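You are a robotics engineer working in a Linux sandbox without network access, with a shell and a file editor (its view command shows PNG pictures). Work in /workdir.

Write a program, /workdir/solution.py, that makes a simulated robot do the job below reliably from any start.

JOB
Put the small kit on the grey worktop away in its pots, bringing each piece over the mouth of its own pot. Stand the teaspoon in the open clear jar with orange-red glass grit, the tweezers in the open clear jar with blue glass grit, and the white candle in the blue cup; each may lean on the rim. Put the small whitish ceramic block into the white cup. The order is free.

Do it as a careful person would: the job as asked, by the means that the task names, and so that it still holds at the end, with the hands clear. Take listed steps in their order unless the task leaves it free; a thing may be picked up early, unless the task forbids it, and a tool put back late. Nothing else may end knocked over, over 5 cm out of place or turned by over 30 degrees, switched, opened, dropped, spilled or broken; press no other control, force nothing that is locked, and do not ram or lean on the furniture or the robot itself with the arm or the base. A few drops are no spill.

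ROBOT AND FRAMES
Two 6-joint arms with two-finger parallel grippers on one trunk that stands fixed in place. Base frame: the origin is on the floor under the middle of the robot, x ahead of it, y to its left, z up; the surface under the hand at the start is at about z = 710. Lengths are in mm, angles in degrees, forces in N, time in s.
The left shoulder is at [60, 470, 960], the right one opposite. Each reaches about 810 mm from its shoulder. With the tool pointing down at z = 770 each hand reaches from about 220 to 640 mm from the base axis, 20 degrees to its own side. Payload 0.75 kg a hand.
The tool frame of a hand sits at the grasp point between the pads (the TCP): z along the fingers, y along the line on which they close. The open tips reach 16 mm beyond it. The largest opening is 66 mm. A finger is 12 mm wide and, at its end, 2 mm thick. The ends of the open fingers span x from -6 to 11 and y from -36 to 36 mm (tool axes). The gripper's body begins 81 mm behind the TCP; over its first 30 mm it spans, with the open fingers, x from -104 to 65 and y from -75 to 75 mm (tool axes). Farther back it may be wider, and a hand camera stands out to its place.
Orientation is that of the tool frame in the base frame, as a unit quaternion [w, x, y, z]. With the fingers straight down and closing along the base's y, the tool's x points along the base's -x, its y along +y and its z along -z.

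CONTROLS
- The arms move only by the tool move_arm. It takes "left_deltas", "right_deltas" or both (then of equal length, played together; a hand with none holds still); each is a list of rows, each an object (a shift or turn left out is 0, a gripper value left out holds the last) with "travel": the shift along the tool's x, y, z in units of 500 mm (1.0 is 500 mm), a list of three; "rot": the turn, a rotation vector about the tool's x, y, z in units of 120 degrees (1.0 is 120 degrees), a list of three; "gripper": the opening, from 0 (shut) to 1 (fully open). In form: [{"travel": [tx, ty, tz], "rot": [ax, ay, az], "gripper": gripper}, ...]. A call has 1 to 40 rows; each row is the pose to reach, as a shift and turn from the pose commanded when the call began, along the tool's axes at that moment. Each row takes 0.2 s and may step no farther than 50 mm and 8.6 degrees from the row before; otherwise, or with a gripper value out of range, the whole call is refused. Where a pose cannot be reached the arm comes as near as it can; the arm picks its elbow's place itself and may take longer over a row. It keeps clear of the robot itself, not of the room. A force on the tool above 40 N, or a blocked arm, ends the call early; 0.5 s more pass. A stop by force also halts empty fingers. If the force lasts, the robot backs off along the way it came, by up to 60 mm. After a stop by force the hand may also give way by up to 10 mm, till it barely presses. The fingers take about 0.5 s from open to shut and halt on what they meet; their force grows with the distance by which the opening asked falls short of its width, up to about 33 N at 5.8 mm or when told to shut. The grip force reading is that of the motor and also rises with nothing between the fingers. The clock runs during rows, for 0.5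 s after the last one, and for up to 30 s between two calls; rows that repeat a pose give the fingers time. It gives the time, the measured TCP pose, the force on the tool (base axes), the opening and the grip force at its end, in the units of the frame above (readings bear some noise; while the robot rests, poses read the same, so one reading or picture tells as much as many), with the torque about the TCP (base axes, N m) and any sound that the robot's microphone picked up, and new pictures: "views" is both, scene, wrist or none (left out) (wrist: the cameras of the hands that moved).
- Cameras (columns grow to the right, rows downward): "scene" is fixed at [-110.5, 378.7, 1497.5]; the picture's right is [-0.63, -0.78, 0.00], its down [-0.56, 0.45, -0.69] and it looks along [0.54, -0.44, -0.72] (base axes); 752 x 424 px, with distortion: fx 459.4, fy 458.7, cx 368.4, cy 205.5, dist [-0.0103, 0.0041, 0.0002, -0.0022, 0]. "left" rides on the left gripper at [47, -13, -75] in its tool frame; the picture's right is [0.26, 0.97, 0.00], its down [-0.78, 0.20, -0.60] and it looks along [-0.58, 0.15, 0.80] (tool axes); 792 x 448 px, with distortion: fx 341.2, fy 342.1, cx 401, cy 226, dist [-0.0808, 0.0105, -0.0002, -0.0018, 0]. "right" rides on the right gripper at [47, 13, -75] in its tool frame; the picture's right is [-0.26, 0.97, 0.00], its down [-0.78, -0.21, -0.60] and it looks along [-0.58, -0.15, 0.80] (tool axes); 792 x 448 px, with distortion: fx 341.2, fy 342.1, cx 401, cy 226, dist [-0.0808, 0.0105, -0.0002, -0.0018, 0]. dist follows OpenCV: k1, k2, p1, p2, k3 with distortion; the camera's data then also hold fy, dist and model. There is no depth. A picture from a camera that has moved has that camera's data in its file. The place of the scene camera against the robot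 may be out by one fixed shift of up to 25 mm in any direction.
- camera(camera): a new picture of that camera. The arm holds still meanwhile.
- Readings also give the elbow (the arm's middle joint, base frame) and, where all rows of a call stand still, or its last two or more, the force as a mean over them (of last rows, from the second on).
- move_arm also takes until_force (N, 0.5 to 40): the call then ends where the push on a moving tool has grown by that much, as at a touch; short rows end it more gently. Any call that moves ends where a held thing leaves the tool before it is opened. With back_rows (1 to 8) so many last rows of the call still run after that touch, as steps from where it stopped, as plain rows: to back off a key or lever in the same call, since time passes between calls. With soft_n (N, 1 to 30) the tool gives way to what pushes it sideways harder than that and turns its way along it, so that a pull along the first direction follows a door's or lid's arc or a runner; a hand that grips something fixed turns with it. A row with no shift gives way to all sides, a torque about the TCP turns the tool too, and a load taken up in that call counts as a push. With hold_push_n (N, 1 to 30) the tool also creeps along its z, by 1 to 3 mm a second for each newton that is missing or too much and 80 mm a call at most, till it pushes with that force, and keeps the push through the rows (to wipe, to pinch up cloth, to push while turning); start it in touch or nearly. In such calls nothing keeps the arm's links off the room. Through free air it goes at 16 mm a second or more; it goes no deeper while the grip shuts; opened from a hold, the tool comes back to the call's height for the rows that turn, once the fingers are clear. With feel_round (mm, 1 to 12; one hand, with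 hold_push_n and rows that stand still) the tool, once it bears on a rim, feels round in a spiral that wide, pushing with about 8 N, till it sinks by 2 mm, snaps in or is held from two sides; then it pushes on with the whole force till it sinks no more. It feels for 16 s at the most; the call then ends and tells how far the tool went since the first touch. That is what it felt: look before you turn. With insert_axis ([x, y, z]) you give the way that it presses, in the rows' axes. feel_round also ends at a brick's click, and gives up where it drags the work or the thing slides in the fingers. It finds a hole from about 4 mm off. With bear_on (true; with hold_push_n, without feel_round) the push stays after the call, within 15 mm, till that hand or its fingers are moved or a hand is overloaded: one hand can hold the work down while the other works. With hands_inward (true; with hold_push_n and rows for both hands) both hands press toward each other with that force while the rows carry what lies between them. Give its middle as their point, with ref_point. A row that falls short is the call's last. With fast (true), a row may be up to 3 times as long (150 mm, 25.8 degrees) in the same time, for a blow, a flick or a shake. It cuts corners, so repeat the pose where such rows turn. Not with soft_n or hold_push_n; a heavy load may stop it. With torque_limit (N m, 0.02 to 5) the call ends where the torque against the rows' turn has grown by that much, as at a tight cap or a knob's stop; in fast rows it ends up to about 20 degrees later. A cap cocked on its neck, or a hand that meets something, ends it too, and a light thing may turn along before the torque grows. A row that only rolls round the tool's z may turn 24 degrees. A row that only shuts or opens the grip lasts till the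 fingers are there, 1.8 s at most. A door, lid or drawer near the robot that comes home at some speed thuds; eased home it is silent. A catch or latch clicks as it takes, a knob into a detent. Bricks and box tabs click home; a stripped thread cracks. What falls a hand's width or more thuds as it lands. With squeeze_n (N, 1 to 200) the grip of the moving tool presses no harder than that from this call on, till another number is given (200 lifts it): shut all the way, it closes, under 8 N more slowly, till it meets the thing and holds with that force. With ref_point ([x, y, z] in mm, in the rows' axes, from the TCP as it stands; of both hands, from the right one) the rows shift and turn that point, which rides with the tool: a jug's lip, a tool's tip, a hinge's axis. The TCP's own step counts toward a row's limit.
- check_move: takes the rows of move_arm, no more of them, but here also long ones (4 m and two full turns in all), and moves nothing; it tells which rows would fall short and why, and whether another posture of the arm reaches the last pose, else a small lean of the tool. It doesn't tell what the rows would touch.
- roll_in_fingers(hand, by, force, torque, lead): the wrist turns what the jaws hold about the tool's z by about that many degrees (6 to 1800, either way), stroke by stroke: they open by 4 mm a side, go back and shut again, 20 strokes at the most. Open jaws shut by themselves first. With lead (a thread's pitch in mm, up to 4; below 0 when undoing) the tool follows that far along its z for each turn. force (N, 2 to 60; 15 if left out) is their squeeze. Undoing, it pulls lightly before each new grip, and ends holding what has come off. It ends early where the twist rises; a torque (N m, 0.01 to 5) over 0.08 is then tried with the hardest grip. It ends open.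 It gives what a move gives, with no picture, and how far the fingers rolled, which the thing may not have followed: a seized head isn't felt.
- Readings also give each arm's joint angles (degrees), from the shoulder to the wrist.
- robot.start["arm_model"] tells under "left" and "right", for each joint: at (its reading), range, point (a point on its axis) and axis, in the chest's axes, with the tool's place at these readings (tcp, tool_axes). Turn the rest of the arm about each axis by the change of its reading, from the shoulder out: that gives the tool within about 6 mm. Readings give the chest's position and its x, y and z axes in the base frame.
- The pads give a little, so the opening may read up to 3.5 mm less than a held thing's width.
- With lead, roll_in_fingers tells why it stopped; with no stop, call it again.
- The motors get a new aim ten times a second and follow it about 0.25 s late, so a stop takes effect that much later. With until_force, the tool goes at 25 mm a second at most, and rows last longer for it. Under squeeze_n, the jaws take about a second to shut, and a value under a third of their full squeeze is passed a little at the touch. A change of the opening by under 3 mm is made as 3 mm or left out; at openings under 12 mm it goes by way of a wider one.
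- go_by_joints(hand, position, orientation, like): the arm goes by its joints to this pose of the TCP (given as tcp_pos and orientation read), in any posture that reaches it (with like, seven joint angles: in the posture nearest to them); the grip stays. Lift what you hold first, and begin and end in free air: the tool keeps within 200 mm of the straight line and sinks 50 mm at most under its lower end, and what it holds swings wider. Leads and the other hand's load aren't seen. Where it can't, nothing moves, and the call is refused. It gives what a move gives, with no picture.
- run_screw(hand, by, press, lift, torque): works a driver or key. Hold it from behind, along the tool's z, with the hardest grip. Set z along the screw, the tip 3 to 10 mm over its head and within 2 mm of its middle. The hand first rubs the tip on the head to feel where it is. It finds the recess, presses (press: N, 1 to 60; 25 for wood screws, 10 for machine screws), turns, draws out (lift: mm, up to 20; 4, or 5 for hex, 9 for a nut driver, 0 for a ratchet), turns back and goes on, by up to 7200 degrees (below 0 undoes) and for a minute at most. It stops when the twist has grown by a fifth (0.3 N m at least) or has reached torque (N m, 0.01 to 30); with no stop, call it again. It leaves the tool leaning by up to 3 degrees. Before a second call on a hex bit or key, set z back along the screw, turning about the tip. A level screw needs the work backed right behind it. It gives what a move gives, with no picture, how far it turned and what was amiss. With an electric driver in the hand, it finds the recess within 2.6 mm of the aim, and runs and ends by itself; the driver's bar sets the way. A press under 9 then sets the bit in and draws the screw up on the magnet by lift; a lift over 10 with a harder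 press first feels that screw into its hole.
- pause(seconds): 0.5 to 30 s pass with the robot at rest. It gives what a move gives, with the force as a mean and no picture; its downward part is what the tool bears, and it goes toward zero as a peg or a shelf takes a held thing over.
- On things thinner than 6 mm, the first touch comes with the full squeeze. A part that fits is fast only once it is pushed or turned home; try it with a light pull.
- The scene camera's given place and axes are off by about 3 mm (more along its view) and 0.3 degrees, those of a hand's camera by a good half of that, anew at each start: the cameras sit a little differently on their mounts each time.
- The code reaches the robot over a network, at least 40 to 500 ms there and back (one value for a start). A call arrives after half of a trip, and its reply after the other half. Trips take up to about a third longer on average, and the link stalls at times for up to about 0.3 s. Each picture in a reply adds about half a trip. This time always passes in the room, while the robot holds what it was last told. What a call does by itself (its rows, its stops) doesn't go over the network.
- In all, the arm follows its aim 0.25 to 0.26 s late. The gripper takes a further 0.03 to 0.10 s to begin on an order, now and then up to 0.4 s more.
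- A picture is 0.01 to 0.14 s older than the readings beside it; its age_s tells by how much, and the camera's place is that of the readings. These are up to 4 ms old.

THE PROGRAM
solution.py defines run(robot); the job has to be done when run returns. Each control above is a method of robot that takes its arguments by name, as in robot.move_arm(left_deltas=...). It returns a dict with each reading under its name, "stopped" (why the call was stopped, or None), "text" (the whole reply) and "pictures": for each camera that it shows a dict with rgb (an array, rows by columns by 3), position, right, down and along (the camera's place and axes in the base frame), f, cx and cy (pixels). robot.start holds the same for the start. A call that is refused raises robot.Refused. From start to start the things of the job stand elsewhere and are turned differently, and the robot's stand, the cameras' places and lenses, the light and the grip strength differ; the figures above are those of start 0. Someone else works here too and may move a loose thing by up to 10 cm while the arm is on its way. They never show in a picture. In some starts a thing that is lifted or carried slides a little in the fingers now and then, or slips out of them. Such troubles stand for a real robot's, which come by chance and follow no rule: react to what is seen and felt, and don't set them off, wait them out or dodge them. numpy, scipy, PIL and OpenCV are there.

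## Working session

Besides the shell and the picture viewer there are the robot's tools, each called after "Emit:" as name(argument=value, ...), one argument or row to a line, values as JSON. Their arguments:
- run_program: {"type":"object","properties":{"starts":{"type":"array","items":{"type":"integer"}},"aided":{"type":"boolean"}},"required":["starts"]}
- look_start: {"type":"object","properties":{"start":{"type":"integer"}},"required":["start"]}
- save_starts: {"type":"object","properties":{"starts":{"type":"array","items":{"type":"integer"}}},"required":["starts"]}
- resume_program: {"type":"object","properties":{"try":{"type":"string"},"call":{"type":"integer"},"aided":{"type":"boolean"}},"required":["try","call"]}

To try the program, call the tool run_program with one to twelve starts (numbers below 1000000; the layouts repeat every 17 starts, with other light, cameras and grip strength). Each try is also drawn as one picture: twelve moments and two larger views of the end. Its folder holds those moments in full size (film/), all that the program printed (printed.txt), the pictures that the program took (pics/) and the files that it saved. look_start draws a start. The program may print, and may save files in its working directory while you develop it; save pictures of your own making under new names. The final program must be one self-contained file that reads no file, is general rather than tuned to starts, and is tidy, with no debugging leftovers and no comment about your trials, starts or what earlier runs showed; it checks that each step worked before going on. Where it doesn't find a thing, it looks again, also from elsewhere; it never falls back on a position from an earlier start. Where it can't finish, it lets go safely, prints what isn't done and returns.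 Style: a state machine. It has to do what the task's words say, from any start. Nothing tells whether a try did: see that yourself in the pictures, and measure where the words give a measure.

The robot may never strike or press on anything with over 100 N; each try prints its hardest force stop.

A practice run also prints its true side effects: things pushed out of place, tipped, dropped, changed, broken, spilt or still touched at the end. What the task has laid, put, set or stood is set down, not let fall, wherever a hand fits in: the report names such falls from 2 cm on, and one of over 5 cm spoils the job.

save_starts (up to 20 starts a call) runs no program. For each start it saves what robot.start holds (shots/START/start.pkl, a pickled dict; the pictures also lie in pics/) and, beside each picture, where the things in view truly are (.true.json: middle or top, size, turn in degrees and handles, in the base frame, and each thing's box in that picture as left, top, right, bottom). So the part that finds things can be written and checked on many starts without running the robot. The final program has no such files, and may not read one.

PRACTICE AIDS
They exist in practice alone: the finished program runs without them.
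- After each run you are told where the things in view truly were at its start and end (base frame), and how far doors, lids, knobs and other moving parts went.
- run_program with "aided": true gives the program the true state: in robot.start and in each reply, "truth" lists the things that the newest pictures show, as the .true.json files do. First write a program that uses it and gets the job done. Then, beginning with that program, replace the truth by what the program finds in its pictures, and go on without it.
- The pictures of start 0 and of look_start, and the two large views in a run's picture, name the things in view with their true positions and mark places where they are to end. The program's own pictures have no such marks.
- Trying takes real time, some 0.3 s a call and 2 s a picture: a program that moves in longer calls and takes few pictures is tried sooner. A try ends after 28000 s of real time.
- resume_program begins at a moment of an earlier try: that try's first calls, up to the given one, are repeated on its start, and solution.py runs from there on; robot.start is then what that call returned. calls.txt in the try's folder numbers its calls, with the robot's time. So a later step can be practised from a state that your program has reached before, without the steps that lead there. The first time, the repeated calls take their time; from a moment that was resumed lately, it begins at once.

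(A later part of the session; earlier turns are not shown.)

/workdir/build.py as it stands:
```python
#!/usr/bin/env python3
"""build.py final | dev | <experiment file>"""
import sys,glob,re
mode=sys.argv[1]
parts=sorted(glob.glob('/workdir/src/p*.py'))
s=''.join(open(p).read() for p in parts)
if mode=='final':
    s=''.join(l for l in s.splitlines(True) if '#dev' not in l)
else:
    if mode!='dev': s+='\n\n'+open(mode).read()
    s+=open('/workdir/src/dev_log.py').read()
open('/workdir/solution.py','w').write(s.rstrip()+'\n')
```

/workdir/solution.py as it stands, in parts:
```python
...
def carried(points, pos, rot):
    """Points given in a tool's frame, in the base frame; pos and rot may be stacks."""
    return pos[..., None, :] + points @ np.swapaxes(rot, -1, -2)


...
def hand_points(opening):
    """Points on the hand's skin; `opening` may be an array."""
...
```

```bash
cd /workdir && grep -nE "STATE|TROUBLE|DOUBT|plan |shut|check " runs/032_start1033/notes.txt | cut -c1-170 | head -120
```

```text
1:[0] STATE SURVEY 
10:[98] STATE CHOOSE 
11:[98] plan block right [ 1.  48.  -8.   0.   0.  46.   0.   1.6] 21.82 False
12:[98] STATE APPROACH block
14:[103] recheck block 90.00 [-0.3 -0.2  0.2] 0.70 1.00 -0.33 
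16:[105] recheck block 32 [-0.8  1.2 -1. ] 0.67 1.00 -0.38 
18:[107] recheck block 5 [-6.3 11.4  0.1] 0.55 1.00 -0.17 DOUBT
19:[107] TROUBLE the block may have been moved
20:[107] STATE RECOVER block
21:[110] STATE SEARCH block
30:[142] STATE CHOOSE block
31:[142] plan block right [ 1.  48.  -8.   0.   0.  46.   0.   1.6] 21.86 False
32:[142] STATE APPROACH block
34:[146] recheck block 90.00 [0.2 0.5 1.2] 0.67 1.00 -0.29 
36:[148] recheck block 32 [-0.7  2.3 -1.3] 0.72 1.00 -0.38 
38:[150] recheck block 5 [-4.3 13.4  0.7] 0.74 1.00 -0.20 DOUBT
39:[150] STATE GRASP block
40:[152] shut 25.10 [2.8 0.4 0.1] [-8.7 -4.3  4.5]
41:[152] STATE LIFT block
42:[153] STATE WATCH block
44:[158] recheck white cup ('watch', 0) [ 0.4 -3.2  0. ] 0.64 1.00 0.28 
45:[158] STATE CARRY block
47:[163] STATE LOWER block
60:[177] STATE RELEASE block
61:[180] STATE CHECK block
62:[186] check 0.92 TRUE [404.0, -47.0, 739.0] yaw -11.0 tilt 0 z [714.0, 764.0]
63:[186] STATE CHOOSE block
64:[186] plan tweezers left [  1. 128.  20.   0.   1.  28.   0.   6.] 14.27 False
65:[186] STATE APPROACH tweezers
67:[192] recheck jar with blue grit tweezers [-2.7  0.9  0. ] 0.65 0.76 0.15 
68:[192] recheck tweezers 90.00 [ 0.3  1.4 -2.4] 0.86 0.89 -0.32 
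70:[194] recheck tweezers 32 [ -5.6 -13.4  -0.5] 0.20 0.28 0.06 DOUBT
71:[194] TROUBLE the tweezers may have been moved
72:[194] STATE RECOVER tweezers
73:[197] STATE SEARCH tweezers
82:[230] STATE CHOOSE tweezers
83:[230] plan tweezers left [  1. 128.  15.   0.   1.  28.   0.   5.] 13.31 False
84:[230] STATE APPROACH tweezers
86:[235] recheck jar with orange-red grit tweezers [ 0.8 -0.5  0. ] 0.93 0.82 0.01 
87:[235] recheck tweezers 90.00 [ 0.9  0.3 -2.1] 0.88 0.98 -0.42 
89:[237] recheck tweezers 32 [-0.7 -0.7  0.5] 0.83 1.00 -0.41 
91:[239] recheck tweezers 5 [-0.2  0.5 -0.3] 0.72 1.00 -0.37 
92:[239] STATE GRASP tweezers
96:[244] shut 5.00 [-0.4 -0.4 -0.6] [-4.5  4.2 -0.1]
97:[244] STATE LIFT tweezers
99:[245] TROUBLE stopped in row 11 (left hand): the held thing left the tool; the commanded pose is now the measured one
100:[245] STATE RECOVER tweezers
101:[247] STATE SEARCH tweezers
110:[279] STATE CHOOSE tweezers
111:[279] plan tweezers left [  1. 128.  15.   0.   1.  28.   0.   8.] 10.26 False
112:[279] STATE APPROACH tweezers
114:[284] recheck jar with orange-red grit tweezers [ 0.7 -0.7  0. ] 0.95 0.74 -0.03 
115:[284] recheck tweezers 90.00 [ 1.2  0.3 -2.2] 0.86 0.96 -0.41 
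117:[286] recheck tweezers 32 [-0.5 -1.1  0. ] 0.86 0.99 -0.44 
119:[288] recheck tweezers 5 [0. 0. 0.] 0.74 1.00 -0.40 
120:[288] STATE GRASP tweezers
124:[293] shut 5.00 [-2.2 -2.2 -0.5] [-0.3 -0.9 -0.3]
125:[293] STATE LIFT tweezers
126:[295] STATE WATCH tweezers
128:[299] recheck jar with blue grit ('watch', 0) [ 0.  -1.8  0. ] 0.96 1.00 -0.13 
129:[299] STATE CARRY tweezers
134:[306] STATE LOWER tweezers
149:[322] STATE RELEASE tweezers
150:[325] STATE CHECK tweezers
152:[330] check 0.59 TRUE [486.0, 107.0, 797.0] yaw -179.0 tilt 104 z [720.0, 875.0]
153:[330] STATE CHOOSE tweezers
154:[330] plan teaspoon right [  0. 125.  25.   0.   0.  28.   0.   0.] 17.74 False
155:[330] STATE APPROACH teaspoon
157:[335] recheck teaspoon 90.00 [ 1.5  3.9 -2.7] 0.88 0.60 -0.17 
159:[337] recheck teaspoon 32 [ 0.   0.5 -1.2] 0.88 0.45 -0.07 
161:[339] recheck teaspoon 5 [-1.2 -0.2  1.9] 0.68 0.42 0.02 
162:[339] STATE GRASP teaspoon
167:[345] shut 8.30 [ 0.6 -1.1 -1.7] [-6.9 -2.9  0.3]
168:[345] STATE LIFT teaspoon
170:[347] TROUBLE stopped in row 4 (right hand): the held thing left the tool; the commanded pose is now the measured one
171:[347] STATE RECOVER teaspoon
172:[349] STATE SEARCH teaspoon
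181:[381] STATE CHOOSE teaspoon
182:[381] plan teaspoon right [  0. 125.  30.   0.   0.  28.   0.   1.] 17.05 False
183:[381] STATE APPROACH teaspoon
185:[386] recheck teaspoon 90.00 [ 2.5  0.7 -0.5] 0.83 0.73 -0.16 
187:[388] recheck teaspoon 32 [-0.7  2.7 -1.8] 0.87 0.46 -0.09 
189:[390] recheck teaspoon 5 [ 3.1 -2.1 -1.9] 0.79 0.45 -0.06 
190:[390] STATE GRASP teaspoon
195:[396] shut 8.30 [ 0.4  0.2 -1.5] [ 1.4  0.2 -0.3]
196:[396] STATE LIFT teaspoon
197:[398] STATE WATCH teaspoon
199:[402] recheck jar with orange-red grit ('watch', 0) [ 0.6 -0.7  0. ] 0.92 1.00 -0.02 
200:[402] STATE CARRY teaspoon
205:[406] STATE LOWER teaspoon
220:[422] STATE RELEASE teaspoon
221:[425] STATE CHECK teaspoon
223:[430] check 0.53 TRUE [506.0, 1.0, 786.0] yaw 31.0 tilt 100 z [714.0, 857.0]
224:[430] STATE CHOOSE teaspoon
225:[430] plan candle left [ 0.  85.  25.  12.   1.  38.   0.   1.8] 18.00 False
226:[430] STATE APPROACH candle
228:[435] recheck candle 90.00 [ 1.5 -0.3  0. ] 0.91 0.55 -0.06 
230:[437] recheck candle 32 [1.5 0.3 0. ] 0.89 0.78 -0.08 
232:[439] recheck candle 5 [-1.4 -0.5 -0.5] 0.87 0.93 -0.13 
233:[439] STATE GRASP candle
239:[448] shut 16.20 [ 2.1 -0.8 -1.7] [-4.5  1.1  3.3]
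240:[448] STATE LIFT candle
241:[449] STATE WATCH candle
243:[453] recheck blue cup ('watch', 0) [ 0.5 -0.9  0. ] 0.87 1.00 -0.19 
244:[453] STATE CARRY candle
250:[457] STATE LOWER candle
267:[475] STATE RELEASE candle
268:[478] STATE CHECK candle
270:[483] check 0.48 TRUE [527.0, 320.0, 781.0] yaw 116.0 tilt 0 z [714.0, 848.0]
271:[483] STATE CHOOSE candle
272:[483] STATE SEARCH 
281:[513] STATE CHOOSE 
282:[513] STATE FINISH 
```

```bash
cd /workdir && grep -H "Not " runs/02[3-6]_*/printed.txt | cut -c1-160; grep -h "\] check " runs/*/notes.txt | wc -l; grep -H -B1 "\] check " runs/02*/notes.txt runs/03*/notes.txt | grep -E "check (-|0\.[0-3])" -B1 | cut -c1-170 | head -40
```

```text
runs/025_start1024/printed.txt:Not confirmed by sight: the teaspoon, let go in the jar with orange-red grit.
runs/025_start1025/printed.txt:Not confirmed by sight: the block, let go in the white cup.
runs/026_start1028/printed.txt:Not confirmed by sight: the candle, let go in the blue cup.
runs/026_start1029/printed.txt:Not confirmed by sight: the teaspoon, let go in the jar with orange-red grit.
runs/026_start1033/printed.txt:Not done: putting the block into the white cup.
211
runs/027_start1028/notes.txt-[133] STATE CHECK block
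runs/027_start1028/notes.txt:[139] check 0.37 TRUE [478.0, -109.0, 739.0] yaw 150.0 tilt 0 z [714.0, 764.0]
```

```bash
cd /workdir && export OMP_NUM_THREADS=1 && ./build.py final && python tools/unused.py | head -20 | cut -c1-200; awk 'length>120' solution.py | wc -l; grep -nE "note\(|EXTRA|true_state|#dev|truth|open\(|pickle" solution.py | head; wc -l solution.py; cp solution.py bak/final_v3.py; rm -rf bak/src_v3; cp -r src bak/src_v3; timeout 550 python tools/plantest.py 0 5 13 2>&1 | grep -E '!!|LEFT|Error' | head
```

```text
def survey
def choose
def approach
def rake
def grasp
def nudge
def lay
def watch
def carry
def release
def check
def recover
undefined set()
0
1861 solution.py
```

Emit:
run_program(
  starts=[1036,1037,1038,1039,1040,1041,1042,1043,1044],
)

```text
start 1036: the program ran to its end; ended at 686 s after 499 calls; force stops 0; side effects: none; picture: runs/033_start1036/film.png
truly, at the start (base frame, mm): teaspoon middle [350.0, 127.0, 717.0], turned -73.0 degrees; jar use orange top [449.0, 59.0, 714.0], turned 60.0 degrees; tweezers middle [315.0, 286.0, 711.0], turned 166.0 degrees; jar use blue top [453.0, 222.0, 714.0], turned -49.0 degrees; spare candle middle [303.0, 380.0, 719.0], turned -90.0 degrees; cup top [487.0, 366.0, 714.0], turned 110.0 degrees; tall kiln post middle [392.0, -41.0, 735.0], turned 155.0 degrees; mixing cup middle [418.0, -139.0, 738.0], turned -159.0 degrees; frit stock jar middle [649.0, 360.0, 1065.0], turned -84.0 degrees; frit stock jar middle [651.0, 447.0, 1065.0], turned -89.0 degrees; jar lid middle [651.0, 368.0, 968.0], turned -98.0 degrees; frit jar middle [449.0, 59.0, 767.0], turned 60.0 degrees; jar lid middle [655.0, 454.0, 968.0], turned -104.0 degrees; jar lid middle [650.0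, 289.0, 968.0], turned -109.0 degrees; frit stock jar middle [654.0, 279.0, 1065.0], turned -82.0 degrees; frit stock jar middle [650.0, 534.0, 1065.0], turned -91.0 degrees
truly, at the end (base frame, mm): teaspoon middle [460.0, 54.0, 786.0], turned 156.0 degrees; jar use orange top [449.0, 59.0, 714.0], turned 60.0 degrees; tweezers middle [444.0, 211.0, 791.0], turned 52.0 degrees; jar use blue top [453.0, 222.0, 714.0], turned -49.0 degrees; spare candle middle [485.0, 368.0, 781.0], turned 30.0 degrees; tall kiln post middle [421.0, -141.0, 739.0], turned 149.0 degrees; mixing cup middle [420.0, -138.0, 738.0], turned -159.0 degrees; tweezers arm middle [447.0, 217.0, 780.0], turned to -0.0 degrees (shut 0.0, open 4.0); powder stock jar middle [651.0, -357.0, 960.0], turned -92.0 degrees; powder stock jar middle [643.0, -243.0, 960.0], turned -86.0 degrees; frit jar middle [453.0, 222.0, 767.0], turned -49.0 degrees; powder stock jar middle [649.0, -358.0, 1315.0], turned -92.0 degrees; powder stock jar middle [643.0, -204.0, 1315.0], turned -97.0 degrees; mixing cup middle [488.0, 366.0, 738.0], turned 110.0 degrees; jar lid middle [651.0, 543.0, 968.0], turned -101.0 degrees
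truly, parts that move: tweezers arm turns from 0 (shut) to 4 (open) degrees: -0 at the start, -0 to 0.1 on the way, -0 at the end
approach: the block may have been moved
nudge: stopped in row 6 (left hand): the held thing left the tool; the commanded pose is now the measured one

start 1037: the program ran to its end; ended at 668 s after 361 calls; force stops 0; side effects: none; picture: runs/033_start1037/film.png
truly, at the start (base frame, mm): teaspoon middle [320.0, -46.0, 717.0], turned -102.0 degrees; jar use orange top [486.0, -21.0, 714.0], turned -41.0 degrees; tweezers middle [394.0, 130.0, 711.0], turned -108.0 degrees; jar use blue top [535.0, 119.0, 714.0], turned 84.0 degrees; spare candle middle [353.0, 330.0, 719.0], turned -90.0 degrees; cup top [514.0, 292.0, 714.0], turned 98.0 degrees; tall kiln post middle [416.0, -239.0, 735.0], turned -169.0 degrees; mixing cup middle [533.0, -159.0, 738.0], turned 73.0 degrees; frit jar middle [486.0, -21.0, 767.0], turned -41.0 degrees; tweezers arm middle [390.0, 118.0, 715.0], turned to -0.0 degrees (shut 0.0, open 4.0); frit stock jar middle [693.0, 154.0, 1065.0], turned -104.0 degrees; frit stock jar middle [704.0, 229.0, 1065.0], turned -82.0 degrees; frit jar middle [535.0, 119.0, 767.0], turned 84.0 degrees; jar lid middle [704.0, 159.0, 968.0], turned -94.0 degrees; frit stock jar middle [705.0, 159.0, 1213.0], turned -101.0 degrees; jar lid middle [700.0, 239.0, 968.0], turned -109.0 degrees
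truly, at the end (base frame, mm): teaspoon middle [473.0, -23.0, 784.0], turned -3.0 degrees; jar use orange top [486.0, -21.0, 714.0], turned -41.0 degrees; tweezers middle [549.0, 111.0, 792.0], turned 144.0 degrees; jar use blue top [535.0, 119.0, 714.0], turned 84.0 degrees; spare candle middle [516.0, 290.0, 781.0], turned 109.0 degrees; cup top [516.0, 291.0, 714.0], turned 98.0 degrees; tall kiln post middle [534.0, -161.0, 739.0], turned 149.0 degrees; mixing cup middle [534.0, -159.0, 738.0], turned 73.0 degrees; frit stock jar middle [699.0, 310.0, 1065.0], turned -84.0 degrees; frit stock jar middle [701.0, 397.0, 1065.0], turned -89.0 degrees; frit stock jar middle [700.0, 324.0, 1213.0], turned -88.0 degrees; powder stock jar middle [704.0, -333.0, 1137.0], turned -108.0 degrees; jar lid middle [693.0, -293.0, 1012.0], turned -86.0 degrees; powder stock jar middle [701.0, -259.0, 1137.0], turned -105.0 degrees; frit stock jar middle [700.0, 411.0, 1213.0], turned -103.0 degrees; frit stock jar middle [704.0, 229.0, 1065.0], turned -82.0 degrees
truly, parts that move: tweezers arm turns from 0 (shut) to 4 (open) degrees: -0 at the start, -0 to -0 on the way, -0 at the end
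approach: the candle may have been moved

start 1038: the program ran to its end; ended at 662 s after 363 calls; force stops 0; side effects: none; picture: runs/033_start1038/film.png
truly, at the start (base frame, mm): teaspoon middle [352.0, -229.0, 717.0], turned -101.0 degrees; jar use orange top [478.0, -43.0, 714.0], turned 106.0 degrees; tweezers middle [477.0, 353.0, 711.0], turned 81.0 degrees; jar use blue top [462.0, 92.0, 714.0], turned 93.0 degrees; spare candle middle [353.0, 280.0, 719.0], turned -90.0 degrees; cup top [512.0, 207.0, 714.0], turned 129.0 degrees; tall kiln post middle [515.0, -339.0, 735.0], turned -6.0 degrees; mixing cup middle [490.0, -208.0, 738.0], turned 45.0 degrees; frit jar middle [462.0, 92.0, 767.0], turned 93.0 degrees; mixing cup middle [512.0, 207.0, 738.0], turned 129.0 degrees; frit stock jar middle [693.0, 104.0, 1065.0], turned -104.0 degrees; frit jar middle [478.0, -43.0, 767.0], turned 106.0 degrees; frit stock jar middle [704.0, 179.0, 1065.0], turned -82.0 degrees; jar lid middle [700.0, 189.0, 968.0], turned -109.0 degrees; frit stock jar middle [699.0, 260.0, 1065.0], turned -84.0 degrees; jar lid middle [704.0, 109.0, 968.0], turned -94.0 degrees
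truly, at the end (base frame, mm): teaspoon middle [489.0, -44.0, 784.0], turned -177.0 degrees; jar use orange top [478.0, -43.0, 714.0], turned 106.0 degrees; tweezers middle [463.0, 105.0, 794.0], turned 85.0 degrees; jar use blue top [462.0, 92.0, 714.0], turned 93.0 degrees; spare candle middle [513.0, 206.0, 781.0], turned 40.0 degrees; tall kiln post middle [498.0, -211.0, 739.0], turned 50.0 degrees; mixing cup middle [492.0, -207.0, 738.0], turned 45.0 degrees; frit stock jar middle [701.0, 347.0, 1065.0], turned -89.0 degrees; powder stock jar middle [701.0, -309.0, 1137.0], turned -105.0 degrees; tweezers arm middle [464.0, 111.0, 805.0], turned to -0.0 degrees (shut 0.0, open 4.0); frit stock jar middle [699.0, 260.0, 1065.0], turned -84.0 degrees; powder stock jar middle [704.0, -383.0, 1137.0], turned -108.0 degrees; frit stock jar middle [700.0, 434.0, 1065.0], turned -91.0 degrees; frit stock jar middle [700.0, 275.0, 1213.0], turned -88.0 degrees; powder stock jar middle [704.0, -234.0, 1137.0], turned -84.0 degrees; powder stock jar middle [693.0, -343.0, 960.0], turned -86.0 degrees
truly, parts that move: tweezers arm turns from 0 (shut) to 4 (open) degrees: -0 at the start, -0 to -0 on the way, -0 at the end
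approach: the candle may have been moved

start 1039: the program ran to its end; ended at 698 s after 456 calls; force stops 0; side effects: none; picture: runs/033_start1039/film.png
truly, at the start (base frame, mm): teaspoon middle [356.0, -175.0, 717.0], turned -152.0 degrees; jar use orange top [524.0, -43.0, 714.0], turned 26.0 degrees; tweezers middle [435.0, 112.0, 711.0], turned 86.0 degrees; jar use blue top [498.0, 83.0, 714.0], turned 166.0 degrees; spare candle middle [353.0, 280.0, 719.0], turned -90.0 degrees; cup top [489.0, 192.0, 714.0], turned 88.0 degrees; tall kiln post middle [344.0, -278.0, 735.0], turned 170.0 degrees; mixing cup middle [533.0, -292.0, 738.0], turned 11.0 degrees; frit jar middle [498.0, 83.0, 767.0], turned 166.0 degrees; tweezers arm middle [436.0, 125.0, 715.0], turned to -0.0 degrees (shut 0.0, open 4.0); mixing cup middle [489.0, 192.0, 738.0], turned 88.0 degrees; frit jar middle [524.0, -43.0, 767.0], turned 26.0 degrees; frit stock jar middle [693.0, 104.0, 1065.0], turned -104.0 degrees; jar lid middle [700.0, 189.0, 968.0], turned -109.0 degrees; jar lid middle [698.0, -197.0, 1012.0], turned -96.0 degrees; frit stock jar middle [704.0, 109.0, 916.0], turned -94.0 degrees
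truly, at the end (base frame, mm): teaspoon middle [511.0, -48.0, 786.0], turned 17.0 degrees; tweezers middle [498.0, 83.0, 794.0], turned -69.0 degrees; jar use blue top [498.0, 83.0, 714.0], turned 166.0 degrees; spare candle middle [491.0, 190.0, 781.0], turned 83.0 degrees; cup top [491.0, 191.0, 714.0], turned 88.0 degrees; tall kiln post middle [538.0, -295.0, 739.0], turned -120.0 degrees; mixing cup middle [534.0, -292.0, 738.0], turned 11.0 degrees; jar lid middle [693.0, -343.0, 1012.0], turned -86.0 degrees; powder stock jar middle [701.0, -309.0, 1137.0], turned -105.0 degrees; jar lid middle [701.0, 347.0, 1117.0], turned -89.0 degrees; powder stock jar middle [704.0, -383.0, 1137.0], turned -108.0 degrees; frit stock jar middle [701.0, 347.0, 1065.0], turned -89.0 degrees; jar lid middle [694.0, -271.0, 1012.0], turned -89.0 degrees; jar lid middle [699.0, 260.0, 1117.0], turned -84.0 degrees; jar lid middle [701.0, -309.0, 1189.0], turned -105.0 degrees; jar lid middle [700.0, 434.0, 1117.0], turned -91.0 degrees
truly, parts that move: tweezers arm turns from 0 (shut) to 4 (open) degrees: -0 at the start, -0 to -0 on the way, -0 at the end
approach: the tweezers may have been moved
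approach: the candle may have been moved

start 1040: the program ran to its end; ended at 542 s after 326 calls; force stops 0; side effects: none; picture: runs/033_start1040/film.png
truly, at the start (base frame, mm): teaspoon middle [328.0, 30.0, 717.0], turned -161.0 degrees; jar use orange top [540.0, 41.0, 714.0], turned 122.0 degrees; tweezers middle [382.0, 141.0, 711.0], turned -33.0 degrees; jar use blue top [513.0, 214.0, 714.0], turned 46.0 degrees; spare candle middle [353.0, 380.0, 719.0], turned -90.0 degrees; cup top [518.0, 388.0, 714.0], turned -25.0 degrees; tall kiln post middle [471.0, -221.0, 735.0], turned 23.0 degrees; mixing cup middle [502.0, -130.0, 738.0], turned 144.0 degrees; frit stock jar middle [699.0, 360.0, 1065.0], turned -84.0 degrees; jar lid middle [699.0, 360.0, 1117.0], turned -84.0 degrees; frit stock jar middle [701.0, 447.0, 1065.0], turned -89.0 degrees; jar lid middle [701.0, 368.0, 968.0], turned -98.0 degrees; frit stock jar middle [704.0, 279.0, 1065.0], turned -82.0 degrees; jar lid middle [701.0, 447.0, 1117.0], turned -89.0 degrees; jar lid middle [700.0, 289.0, 968.0], turned -109.0 degrees; jar lid middle [705.0, 454.0, 968.0], turned -104.0 degrees
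truly, at the end (base frame, mm): teaspoon middle [527.0, 47.0, 784.0], turned -6.0 degrees; jar use orange top [540.0, 41.0, 714.0], turned 122.0 degrees; tweezers middle [528.0, 213.0, 792.0], turned 165.0 degrees; jar use blue top [513.0, 214.0, 714.0], turned 46.0 degrees; spare candle middle [519.0, 391.0, 781.0], turned 91.0 degrees; cup top [520.0, 388.0, 714.0], turned -25.0 degrees; tall kiln post middle [510.0, -132.0, 739.0], turned 107.0 degrees; mixing cup middle [504.0, -130.0, 738.0], turned 145.0 degrees; jar lid middle [699.0, 360.0, 1117.0], turned -84.0 degrees; powder stock jar middle [704.0, -363.0, 1137.0], turned -111.0 degrees; frit stock jar middle [699.0, 360.0, 1065.0], turned -84.0 degrees; powder stock jar middle [704.0, -283.0, 1137.0], turned -108.0 degrees; jar lid middle [701.0, -357.0, 1012.0], turned -92.0 degrees; jar lid middle [704.0, 279.0, 1117.0], turned -82.0 degrees; jar lid middle [693.0, -243.0, 1012.0], turned -86.0 degrees; tweezers arm middle [522.0, 212.0, 780.0], turned to -0.0 degrees (shut 0.0, open 4.0)
truly, parts that move: tweezers arm turns from 0 (shut) to 4 (open) degrees: -0 at the start, -0 to -0 on the way, -0 at the end

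start 1041: the program ran to its end; ended at 789 s after 461 calls; force stops 1, the hardest at 40 N; side effects: none; picture: runs/033_start1041/film.png
truly, at the start (base frame, mm): teaspoon middle [324.0, 70.0, 717.0], turned 97.0 degrees; jar use orange top [450.0, -16.0, 714.0], turned -101.0 degrees; tweezers middle [281.0, 240.0, 711.0], turned 178.0 degrees; jar use blue top [422.0, 110.0, 714.0], turned 126.0 degrees; spare candle middle [303.0, 330.0, 719.0], turned -90.0 degrees; cup top [442.0, 296.0, 714.0], turned -2.0 degrees; tall kiln post middle [299.0, -102.0, 735.0], turned 63.0 degrees; mixing cup middle [447.0, -270.0, 738.0], turned 7.0 degrees; mixing cup middle [442.0, 296.0, 738.0], turned -2.0 degrees; jar lid middle [651.0, 318.0, 968.0], turned -98.0 degrees; frit stock jar middle [649.0, 310.0, 1065.0], turned -84.0 degrees; jar lid middle [650.0, 239.0, 968.0], turned -109.0 degrees; frit stock jar middle [651.0, 318.0, 916.0], turned -98.0 degrees; jar lid middle [655.0, 404.0, 968.0], turned -104.0 degrees; frit stock jar middle [650.0, 239.0, 916.0], turned -109.0 degrees; frit stock jar middle [651.0, 397.0, 1065.0], turned -89.0 degrees
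truly, at the end (base frame, mm): teaspoon middle [437.0, -20.0, 784.0], turned 2.0 degrees; tweezers middle [434.0, 102.0, 792.0], turned 143.0 degrees; jar use blue top [422.0, 110.0, 714.0], turned 125.0 degrees; spare candle middle [444.0, 295.0, 781.0], turned 63.0 degrees; tall kiln post middle [452.0, -271.0, 739.0], turned 30.0 degrees; mixing cup middle [448.0, -269.0, 738.0], turned 7.0 degrees; jar lid middle [649.0, 310.0, 1117.0], turned -84.0 degrees; powder stock jar middle [654.0, -333.0, 1137.0], turned -108.0 degrees; frit stock jar middle [649.0, 310.0, 1065.0], turned -84.0 degrees; jar lid middle [643.0, -293.0, 1012.0], turned -86.0 degrees; powder stock jar middle [651.0, -259.0, 1137.0], turned -105.0 degrees; frit stock jar middle [651.0, 397.0, 1065.0], turned -89.0 degrees; powder stock jar middle [654.0, -413.0, 1137.0], turned -111.0 degrees; jar lid middle [654.0, -333.0, 1189.0], turned -108.0 degrees; jar lid middle [651.0, -407.0, 1012.0], turned -92.0 degrees; jar lid middle [651.0, -259.0, 1189.0], turned -105.0 degrees
truly, parts that move: tweezers arm turns from 0 (shut) to 4 (open) degrees: -0 at the start, -0 to -0 on the way, -0 at the end
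approach: the block may have been moved
approach: the teaspoon may have been moved
check: stopped (right hand): the force on the tool passed its limit at 40 N (the readings are from after the stop); the commanded pose is now the measured one
Not confirmed by sight: the candle, let go in the blue cup.

start 1042: the program ran to its end; ended at 646 s after 433 calls; force stops 0; side effects: none; picture: runs/033_start1042/film.png
truly, at the start (base frame, mm): teaspoon middle [391.0, -104.0, 717.0], turned 82.0 degrees; jar use orange top [486.0, -57.0, 714.0], turned -42.0 degrees; tweezers middle [319.0, 44.0, 711.0], turned -177.0 degrees; jar use blue top [483.0, 55.0, 714.0], turned -110.0 degrees; spare candle middle [303.0, 280.0, 719.0], turned -90.0 degrees; cup top [457.0, 164.0, 714.0], turned 155.0 degrees; tall kiln post middle [337.0, -379.0, 735.0], turned -45.0 degrees; mixing cup middle [432.0, -305.0, 738.0], turned -7.0 degrees; frit jar middle [483.0, 55.0, 767.0], turned -110.0 degrees; tweezers arm middle [306.0, 44.0, 715.0], turned to -0.0 degrees (shut 0.0, open 4.0); mixing cup middle [457.0, 164.0, 738.0], turned 155.0 degrees; frit jar middle [486.0, -57.0, 767.0], turned -42.0 degrees; frit stock jar middle [643.0, 104.0, 1065.0], turned -104.0 degrees; jar lid middle [654.0, 109.0, 968.0], turned -94.0 degrees; jar lid middle [648.0, -197.0, 1012.0], turned -96.0 degrees; jar lid middle [655.0, -110.0, 1012.0], turned -82.0 degrees
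truly, at the end (base frame, mm): teaspoon middle [482.0, -49.0, 784.0], turned -55.0 degrees; jar use orange top [486.0, -57.0, 714.0], turned -42.0 degrees; tweezers middle [473.0, 51.0, 792.0], turned 12.0 degrees; jar use blue top [483.0, 55.0, 714.0], turned -110.0 degrees; spare candle middle [458.0, 161.0, 781.0], turned 99.0 degrees; cup top [459.0, 162.0, 714.0], turned 155.0 degrees; tall kiln post middle [433.0, -307.0, 739.0], turned -40.0 degrees; mixing cup middle [433.0, -304.0, 738.0], turned -7.0 degrees; powder stock jar middle [651.0, -309.0, 1137.0], turned -105.0 degrees; jar lid middle [643.0, -343.0, 1012.0], turned -86.0 degrees; powder stock jar middle [654.0, -383.0, 1137.0], turned -108.0 degrees; frit stock jar middle [651.0, 347.0, 1065.0], turned -89.0 degrees; jar lid middle [644.0, -271.0, 1012.0], turned -89.0 degrees; jar lid middle [651.0, -309.0, 1189.0], turned -105.0 degrees; jar lid middle [654.0, -383.0, 1189.0], turned -108.0 degrees; frit stock jar middle [649.0, 260.0, 1065.0], turned -84.0 degrees
truly, parts that move: tweezers arm turns from 0 (shut) to 4 (open) degrees: -0 at the start, -0 to -0 on the way, -0 at the end
approach: the teaspoon may have been moved
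approach: the teaspoon may have been moved

start 1043: the program ran to its end; ended at 722 s after 480 calls; force stops 0; side effects: none; picture: runs/033_start1043/film.png
truly, at the start (base frame, mm): teaspoon middle [318.0, -85.0, 717.0], turned 14.0 degrees; jar use orange top [456.0, 11.0, 714.0], turned -70.0 degrees; tweezers middle [306.0, 232.0, 711.0], turned 65.0 degrees; jar use blue top [442.0, 115.0, 714.0], turned -170.0 degrees; spare candle middle [303.0, 330.0, 719.0], turned -90.0 degrees; cup top [445.0, 333.0, 714.0], turned 24.0 degrees; tall kiln post middle [434.0, -307.0, 735.0], turned -126.0 degrees; mixing cup middle [454.0, -110.0, 738.0], turned 110.0 degrees; frit stock jar middle [643.0, 154.0, 1065.0], turned -104.0 degrees; frit stock jar middle [654.0, 229.0, 1065.0], turned -82.0 degrees; jar lid middle [650.0, 239.0, 968.0], turned -109.0 degrees; jar lid middle [654.0, 159.0, 968.0], turned -94.0 degrees; frit jar middle [442.0, 115.0, 767.0], turned -170.0 degrees; frit stock jar middle [649.0, 310.0, 1065.0], turned -84.0 degrees; jar lid middle [651.0, 318.0, 968.0], turned -98.0 degrees; frit stock jar middle [650.0, 239.0, 916.0], turned -109.0 degrees
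truly, at the end (base frame, mm): teaspoon middle [449.0, -1.0, 783.0], turned 71.0 degrees; jar use orange top [456.0, 11.0, 714.0], turned -70.0 degrees; tweezers middle [431.0, 120.0, 794.0], turned 157.0 degrees; jar use blue top [442.0, 115.0, 714.0], turned -170.0 degrees; spare candle middle [447.0, 333.0, 781.0], turned 112.0 degrees; cup top [447.0, 333.0, 714.0], turned 24.0 degrees; tall kiln post middle [462.0, -108.0, 739.0], turned -140.0 degrees; mixing cup middle [457.0, -109.0, 738.0], turned 111.0 degrees; powder stock jar middle [654.0, -333.0, 1137.0], turned -108.0 degrees; powder stock jar middle [654.0, -413.0, 1137.0], turned -111.0 degrees; powder stock jar middle [651.0, -259.0, 1137.0], turned -105.0 degrees; frit stock jar middle [649.0, 310.0, 1065.0], turned -84.0 degrees; frit stock jar middle [651.0, 397.0, 1065.0], turned -89.0 degrees; frit stock jar middle [650.0, 324.0, 1213.0], turned -88.0 degrees; powder stock jar middle [645.0, -487.0, 1137.0], turned -117.0 degrees; frit stock jar middle [650.0, 411.0, 1213.0], turned -103.0 degrees
truly, parts that move: tweezers arm turns from 0 (shut) to 4 (open) degrees: -0 at the start, -0 to 0.1 on the way, -0 at the end
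approach: the blue cup may have been moved
Not confirmed by sight: the tweezers, let go in the jar with blue grit.
Not confirmed by sight: the teaspoon, let go in the jar with orange-red grit.

start 1044: the program ran to its end; ended at 608 s after 410 calls; force stops 0; side effects: none; picture: runs/033_start1044/film.png
truly, at the start (base frame, mm): teaspoon middle [300.0, -121.0, 717.0], turned 177.0 degrees; jar use orange top [435.0, -63.0, 714.0], turned 148.0 degrees; tweezers middle [307.0, 220.0, 711.0], turned 170.0 degrees; jar use blue top [378.0, 58.0, 714.0], turned -149.0 degrees; spare candle middle [253.0, 280.0, 719.0], turned -90.0 degrees; cup top [426.0, 326.0, 714.0], turned -91.0 degrees; tall kiln post middle [294.0, -252.0, 735.0], turned 23.0 degrees; mixing cup middle [429.0, -246.0, 738.0], turned -92.0 degrees; jar lid middle [600.0, 189.0, 968.0], turned -109.0 degrees; jar lid middle [601.0, 268.0, 968.0], turned -98.0 degrees; frit stock jar middle [599.0, 260.0, 1065.0], turned -84.0 degrees; frit stock jar middle [600.0, 189.0, 916.0], turned -109.0 degrees; frit stock jar middle [604.0, 179.0, 1065.0], turned -82.0 degrees; frit stock jar middle [601.0, 268.0, 916.0], turned -98.0 degrees; jar lid middle [604.0, 109.0, 968.0], turned -94.0 degrees; frit stock jar middle [593.0, 104.0, 1065.0], turned -104.0 degrees
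truly, at the end (base frame, mm): teaspoon middle [437.0, -51.0, 786.0], turned -117.0 degrees; jar use orange top [435.0, -63.0, 714.0], turned 148.0 degrees; tweezers middle [379.0, 42.0, 792.0], turned 95.0 degrees; jar use blue top [378.0, 58.0, 714.0], turned -149.0 degrees; spare candle middle [429.0, 326.0, 781.0], turned 122.0 degrees; cup top [428.0, 325.0, 714.0], turned -91.0 degrees; tall kiln post middle [435.0, -252.0, 739.0], turned -2.0 degrees; mixing cup middle [431.0, -245.0, 738.0], turned -93.0 degrees; powder stock jar middle [601.0, -309.0, 1137.0], turned -105.0 degrees; jar lid middle [593.0, -343.0, 1012.0], turned -86.0 degrees; powder stock jar middle [604.0, -383.0, 1137.0], turned -108.0 degrees; jar lid middle [601.0, 347.0, 1117.0], turned -89.0 degrees; frit stock jar middle [601.0, 347.0, 1065.0], turned -89.0 degrees; jar lid middle [594.0, -271.0, 1012.0], turned -89.0 degrees; jar lid middle [599.0, 260.0, 1117.0], turned -84.0 degrees; jar lid middle [601.0, -309.0, 1189.0], turned -105.0 degrees
truly, parts that move: tweezers arm turns from 0 (shut) to 4 (open) degrees: -0 at the start, -0 to -0 on the way, -0 at the end
approach: the block may have been moved
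```

View /workdir/runs/033_start1041/film.png

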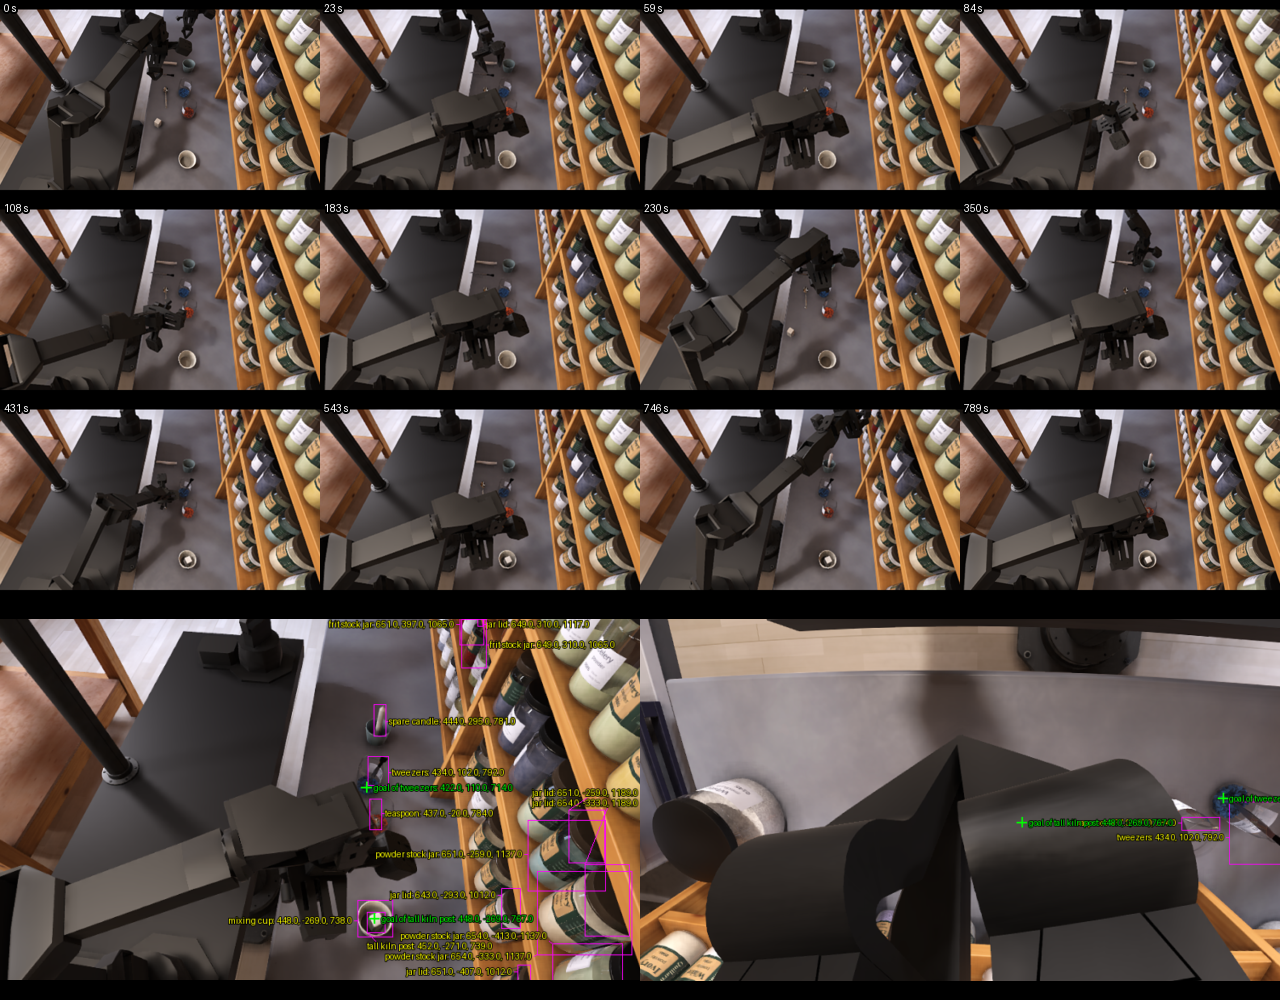

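```bash
cd /workdir && d=runs/033_start1041; ls $d; tail -62 $d/calls.txt | tr '\n' ';' | cut -c1-2500; echo; ls $d/pics | tail -40 | tr '\n' ' '
```

```text
calls.txt
film
film.png
pics
printed.txt
solution.py
400 701.3 s go_by_joints;401 702.9 s go_by_joints;402 703.9 s move_arm;403 705.9 s move_arm;404 707.0 s move_arm;405 710.0 s move_arm;406 711.0 s move_arm;407 712.4 s move_arm;408 713.4 s move_arm;409 714.4 s move_arm;410 715.5 s move_arm;411 716.5 s move_arm;412 717.6 s move_arm;413 718.6 s move_arm;414 719.6 s move_arm;415 720.7 s move_arm;416 721.7 s move_arm;417 722.7 s move_arm;418 723.8 s move_arm;419 725.0 s move_arm;420 726.8 s pause;421 730.5 s move_arm;422 732.5 s go_by_joints;423 734.5 s go_by_joints;424 735.5 s move_arm;425 739.2 s go_by_joints;426 740.4 s move_arm;427 742.2 s pause;428 745.5 s go_by_joints;429 747.2 s go_by_joints;430 749.2 s go_by_joints;431 751.1 s go_by_joints;432 752.3 s move_arm;433 753.4 s go_by_joints;434 754.4 s move_arm;435 755.9 s go_by_joints;436 756.9 s move_arm;437 758.4 s go_by_joints;438 759.4 s move_arm;439 761.0 s go_by_joints;440 762.4 s go_by_joints;441 763.4 s move_arm;442 764.9 s go_by_joints;443 766.0 s move_arm;444 767.4 s go_by_joints;445 768.4 s move_arm;446 770.1 s go_by_joints;447 771.5 s move_arm;448 772.5 s go_by_joints;449 773.6 s move_arm;450 775.0 s go_by_joints;451 776.1 s move_arm;452 777.6 s go_by_joints;453 778.6 s move_arm;454 780.2 s go_by_joints;455 781.5 s go_by_joints;456 782.6 s move_arm;457 784.0 s go_by_joints;458 785.0 s move_arm;459 786.5 s go_by_joints;460 787.5 s move_arm;461 789.2 s go_by_joints;

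426_left.json 426_left.png 428_left.json 428_left.png 431_left.json 431_left.png 444_right.json 444_right.png 448_right.json 448_right.png 451_right.json 451_right.png 453_right.json 453_right.png 471_right.json 471_right.png 482_left.json 482_left.png 484_left.json 484_left.png 486_left.json 486_left.png 489_left.json 489_left.png 491_left.json 491_left.png 493_left.json 493_left.png 497_right.json 497_right.png 499_right.json 499_right.png 501_right.json 501_right.png 504_right.json 504_right.png 506_right.json 506_right.png 509_right.json 509_right.png 
```

```bash
cd /workdir && cat > /tmp/probe.py <<'E'
def run(robot):
    s = robot.start
    for k in ("stopped", "right_tcp_pos", "right_orientation", "right_gripper_width", "right_joint angles", "right_ft_force", "right_elbow", "left_tcp_pos", "left_joint angles"):
        print(k, s[k])
    print(s["text"][:600])
    robot.camera(camera="scene")
    robot.camera(camera="right")
    robot.camera(camera="left")
E
cp /tmp/probe.py solution.py; cat runs/033_start1041/pics/471_right.json | head -c 900
```

```text
{"position": [527.7, 0.6, 1045.7], "right": [0.0986, -0.5895, -0.8017], "down": [-0.8833, -0.4229, 0.2024], "along": [-0.4584, 0.6881, -0.5624], "f": 341.2, "cx": 401.0, "cy": 226.0, "fy": 342.1, "dist": [-0.0808, 0.0105, -0.0002, -0.0018, 0], "model": "radial", "age_s": 0.034}
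```

Emit:
resume_program(
  try="033_start1041",
  call=425,
)

```text
start 1041: the program ran to its end; ended at 741 s after 3 calls; force stops 1, the hardest at 40 N; side effects: none; picture: runs/034_start1041/film.png
truly, at the start (base frame, mm): teaspoon middle [324.0, 70.0, 717.0], turned 97.0 degrees; jar use orange top [450.0, -16.0, 714.0], turned -101.0 degrees; tweezers middle [281.0, 240.0, 711.0], turned 178.0 degrees; jar use blue top [422.0, 110.0, 714.0], turned 126.0 degrees; spare candle middle [303.0, 330.0, 719.0], turned -90.0 degrees; cup top [442.0, 296.0, 714.0], turned -2.0 degrees; tall kiln post middle [299.0, -102.0, 735.0], turned 63.0 degrees; mixing cup middle [447.0, -270.0, 738.0], turned 7.0 degrees; mixing cup middle [442.0, 296.0, 738.0], turned -2.0 degrees; jar lid middle [651.0, 318.0, 968.0], turned -98.0 degrees; frit stock jar middle [649.0, 310.0, 1065.0], turned -84.0 degrees; jar lid middle [650.0, 239.0, 968.0], turned -109.0 degrees; frit stock jar middle [651.0, 318.0, 916.0], turned -98.0 degrees; jar lid middle [655.0, 404.0, 968.0], turned -104.0 degrees; frit stock jar middle [650.0, 239.0, 916.0], turned -109.0 degrees; frit stock jar middle [651.0, 397.0, 1065.0], turned -89.0 degrees
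truly, at the end (base frame, mm): teaspoon middle [437.0, -20.0, 784.0], turned 2.0 degrees; tweezers middle [434.0, 102.0, 792.0], turned 143.0 degrees; jar use blue top [422.0, 110.0, 714.0], turned 125.0 degrees; spare candle middle [444.0, 295.0, 781.0], turned 63.0 degrees; cup top [443.0, 296.0, 714.0], turned -2.0 degrees; tall kiln post middle [452.0, -271.0, 739.0], turned 30.0 degrees; mixing cup middle [448.0, -269.0, 738.0], turned 7.0 degrees; powder stock jar middle [648.0, 53.0, 1137.0], turned -102.0 degrees; jar lid middle [643.0, 154.0, 1117.0], turned -104.0 degrees; jar lid middle [648.0, 53.0, 1189.0], turned -102.0 degrees; frit stock jar middle [643.0, 154.0, 1065.0], turned -104.0 degrees; frit stock jar middle [655.0, 159.0, 1213.0], turned -101.0 degrees; powder stock jar middle [650.0, -24.0, 1137.0], turned -102.0 degrees; jar lid middle [650.0, -24.0, 1189.0], turned -102.0 degrees; jar lid middle [656.0, 29.0, 1012.0], turned -95.0 degrees; powder stock jar middle [646.0, 57.0, 1315.0], turned -82.0 degrees
truly, parts that move: tweezers arm turns from 0 (shut) to 4 (open) degrees: -0 at the start, -0 to -0 on the way, -0 at the end
stopped stopped (right hand): the force on the tool passed its limit at 40 N (the readings are from after the stop); the commanded pose is now the measured one
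right_tcp_pos [487.1, 79.6, 1138.5]
right_orientation [-0.468, 0.791, 0.242, 0.311]
right_gripper_width 66.1
right_joint angles [44.8, 38.1, 0.0, 41.8, -138.6, -42.3, -5.2]
right_ft_force [0.0, -0.6, 1.7]
right_elbow [224.8, -307.1, 1159.1]
left_tcp_pos [292.7, 336.4, 1103.0]
left_joint angles [25.2, -5.9, 0.0, 90.5, 6.9, 112.7, 14.7]
time_s: 739.2
left_tcp_pos: [292.7, 336.4, 1103.0]
left_orientation: [-0.162, 0.104, 0.981, -0.003]
left_ft_force: [0.8, -0.2, 0.0]
left_wrist_torque: [0.07, -0.22, 0.01]
left_gripper_width: 42.3
left_grip_force: 0.2
left_joint angles: [25.2, -5.9, 0.0, 90.5, 6.9, 112.7, 14.7]
left_elbow: [86.0, 458.0, 1265.0]
right_tcp_pos: [487.1, 79.6, 1138.5]
right_orientation: [-0.468, 0.791, 0.242, 0.311]
right_ft_force: [0.0, -0.6, 1.7]
right_wrist_torque: [-0.18, 0.09, 0.13]
right_gripper_width: 66.1
right_grip_force: 0.0
right_joint angles: [44.8, 38.1, 0.0, 41.8, -138.6, -42.3, -5.2]
right_elbow: [22
```

Emit:
resume_program(
  try="033_start1041",
  call=424,
)

```text
start 1041: the program ran to its end; ended at 737 s after 3 calls; force stops 0; side effects: none; picture: runs/035_start1041/film.png
truly, at the start (base frame, mm): teaspoon middle [324.0, 70.0, 717.0], turned 97.0 degrees; jar use orange top [450.0, -16.0, 714.0], turned -101.0 degrees; tweezers middle [281.0, 240.0, 711.0], turned 178.0 degrees; jar use blue top [422.0, 110.0, 714.0], turned 126.0 degrees; spare candle middle [303.0, 330.0, 719.0], turned -90.0 degrees; cup top [442.0, 296.0, 714.0], turned -2.0 degrees; tall kiln post middle [299.0, -102.0, 735.0], turned 63.0 degrees; mixing cup middle [447.0, -270.0, 738.0], turned 7.0 degrees; mixing cup middle [442.0, 296.0, 738.0], turned -2.0 degrees; jar lid middle [651.0, 318.0, 968.0], turned -98.0 degrees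; frit stock jar middle [649.0, 310.0, 1065.0], turned -84.0 degrees; jar lid middle [650.0, 239.0, 968.0], turned -109.0 degrees; frit stock jar middle [651.0, 318.0, 916.0], turned -98.0 degrees; jar lid middle [655.0, 404.0, 968.0], turned -104.0 degrees; frit stock jar middle [650.0, 239.0, 916.0], turned -109.0 degrees; frit stock jar middle [651.0, 397.0, 1065.0], turned -89.0 degrees
truly, at the end (base frame, mm): teaspoon middle [437.0, -20.0, 784.0], turned 2.0 degrees; tweezers middle [434.0, 102.0, 792.0], turned 143.0 degrees; spare candle middle [444.0, 295.0, 781.0], turned 63.0 degrees; cup top [443.0, 296.0, 714.0], turned -2.0 degrees; tall kiln post middle [452.0, -271.0, 739.0], turned 30.0 degrees; mixing cup middle [448.0, -269.0, 738.0], turned 7.0 degrees; jar lid middle [656.0, 29.0, 1012.0], turned -95.0 degrees; powder stock jar middle [656.0, 29.0, 960.0], turned -95.0 degrees; frit stock jar middle [643.0, 154.0, 1065.0], turned -104.0 degrees; powder stock jar middle [648.0, 53.0, 1137.0], turned -102.0 degrees; jar lid middle [655.0, -60.0, 1012.0], turned -82.0 degrees; frit stock jar middle [654.0, 159.0, 916.0], turned -94.0 degrees; powder stock jar middle [655.0, -60.0, 960.0], turned -82.0 degrees; jar lid middle [643.0, 154.0, 1117.0], turned -104.0 degrees; powder stock jar middle [650.0, -24.0, 1137.0], turned -102.0 degrees; jar lid middle [650.0, 239.0, 968.0], turned -109.0 degrees
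truly, parts that move: tweezers arm turns from 0 (shut) to 4 (open) degrees: -0 at the start, -0 to -0 on the way, -0 at the end
stopped None
right_tcp_pos [491.9, 64.5, 994.2]
right_orientation [-0.437, 0.878, 0.121, 0.151]
right_gripper_width 66.1
right_joint angles [43.0, 43.2, 0.0, 52.6, -136.2, -43.9, 6.1]
right_ft_force [-15.0, -14.6, -1.7]
right_elbow [242.1, -300.1, 1138.0]
left_tcp_pos [292.9, 336.0, 1102.3]
left_joint angles [25.2, -5.7, 0.0, 90.6, 6.9, 112.7, 14.7]
time_s: 735.5
left_tcp_pos: [292.9, 336.0, 1102.3]
left_orientation: [-0.163, 0.105, 0.981, -0.003]
left_ft_force: [0.4, -1.1, -8.7]
left_mean force: [-0.51, -1.07, -9.52]
left_wrist_torque: [0.0, -0.38, 0.02]
left_gripper_width: 42.3
left_grip_force: 0.0
left_joint angles: [25.2, -5.7, 0.0, 90.6, 6.9, 112.7, 14.7]
left_elbow: [87.0, 458.0, 1264.0]
right_tcp_pos: [491.9, 64.5, 994.2]
right_orientation: [-0.437, 0.878, 0.121, 0.151]
right_ft_force: [-15.0, -14.6, -1.7]
right_mean force: [-14.97, -14.49, -1.86]
right_wrist_torque: [0.22, -0.09, -0.2]
right_gripper_width: 66.1
right_grip_force: 0
```

```bash
cd /workdir && ./build.py final; ls runs/034_start1041/pics | tail -8; python - <<'E'
import numpy as np, cv2, glob
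from scipy.spatial.transform import Rotation as R
w,x,y,z=[-0.468, 0.791, 0.242, 0.311]
M=R.from_quat([x,y,z,w]).as_matrix(); print(M.round(2))
import solution as S
p=S.carried(S.hand_points(66.0), np.array([487.1,79.6,1138.5]), M); print(p.max(0), p.min(0))
f=sorted(glob.glob('runs/034_start1041/pics/*.png'))[-3:]
ims=[cv2.resize(cv2.imread(k),(752,424)) for k in f]
cv2.imwrite('view/p1041.png', np.vstack(ims[:2])); print(f)
E
```

```text
474_scene.json
474_scene.png
475_right.json
475_right.png
476_left.json
476_left.png
[[ 0.69  0.67  0.27]
 [ 0.09 -0.44  0.89]
 [ 0.72 -0.59 -0.37]]
[ 538.91688817  110.95633956 1240.15101251] [ 349.10107001  -73.47747077 1071.3396584 ]
['runs/034_start1041/pics/474_scene.png', 'runs/034_start1041/pics/475_right.png', 'runs/034_start1041/pics/476_left.png']
```

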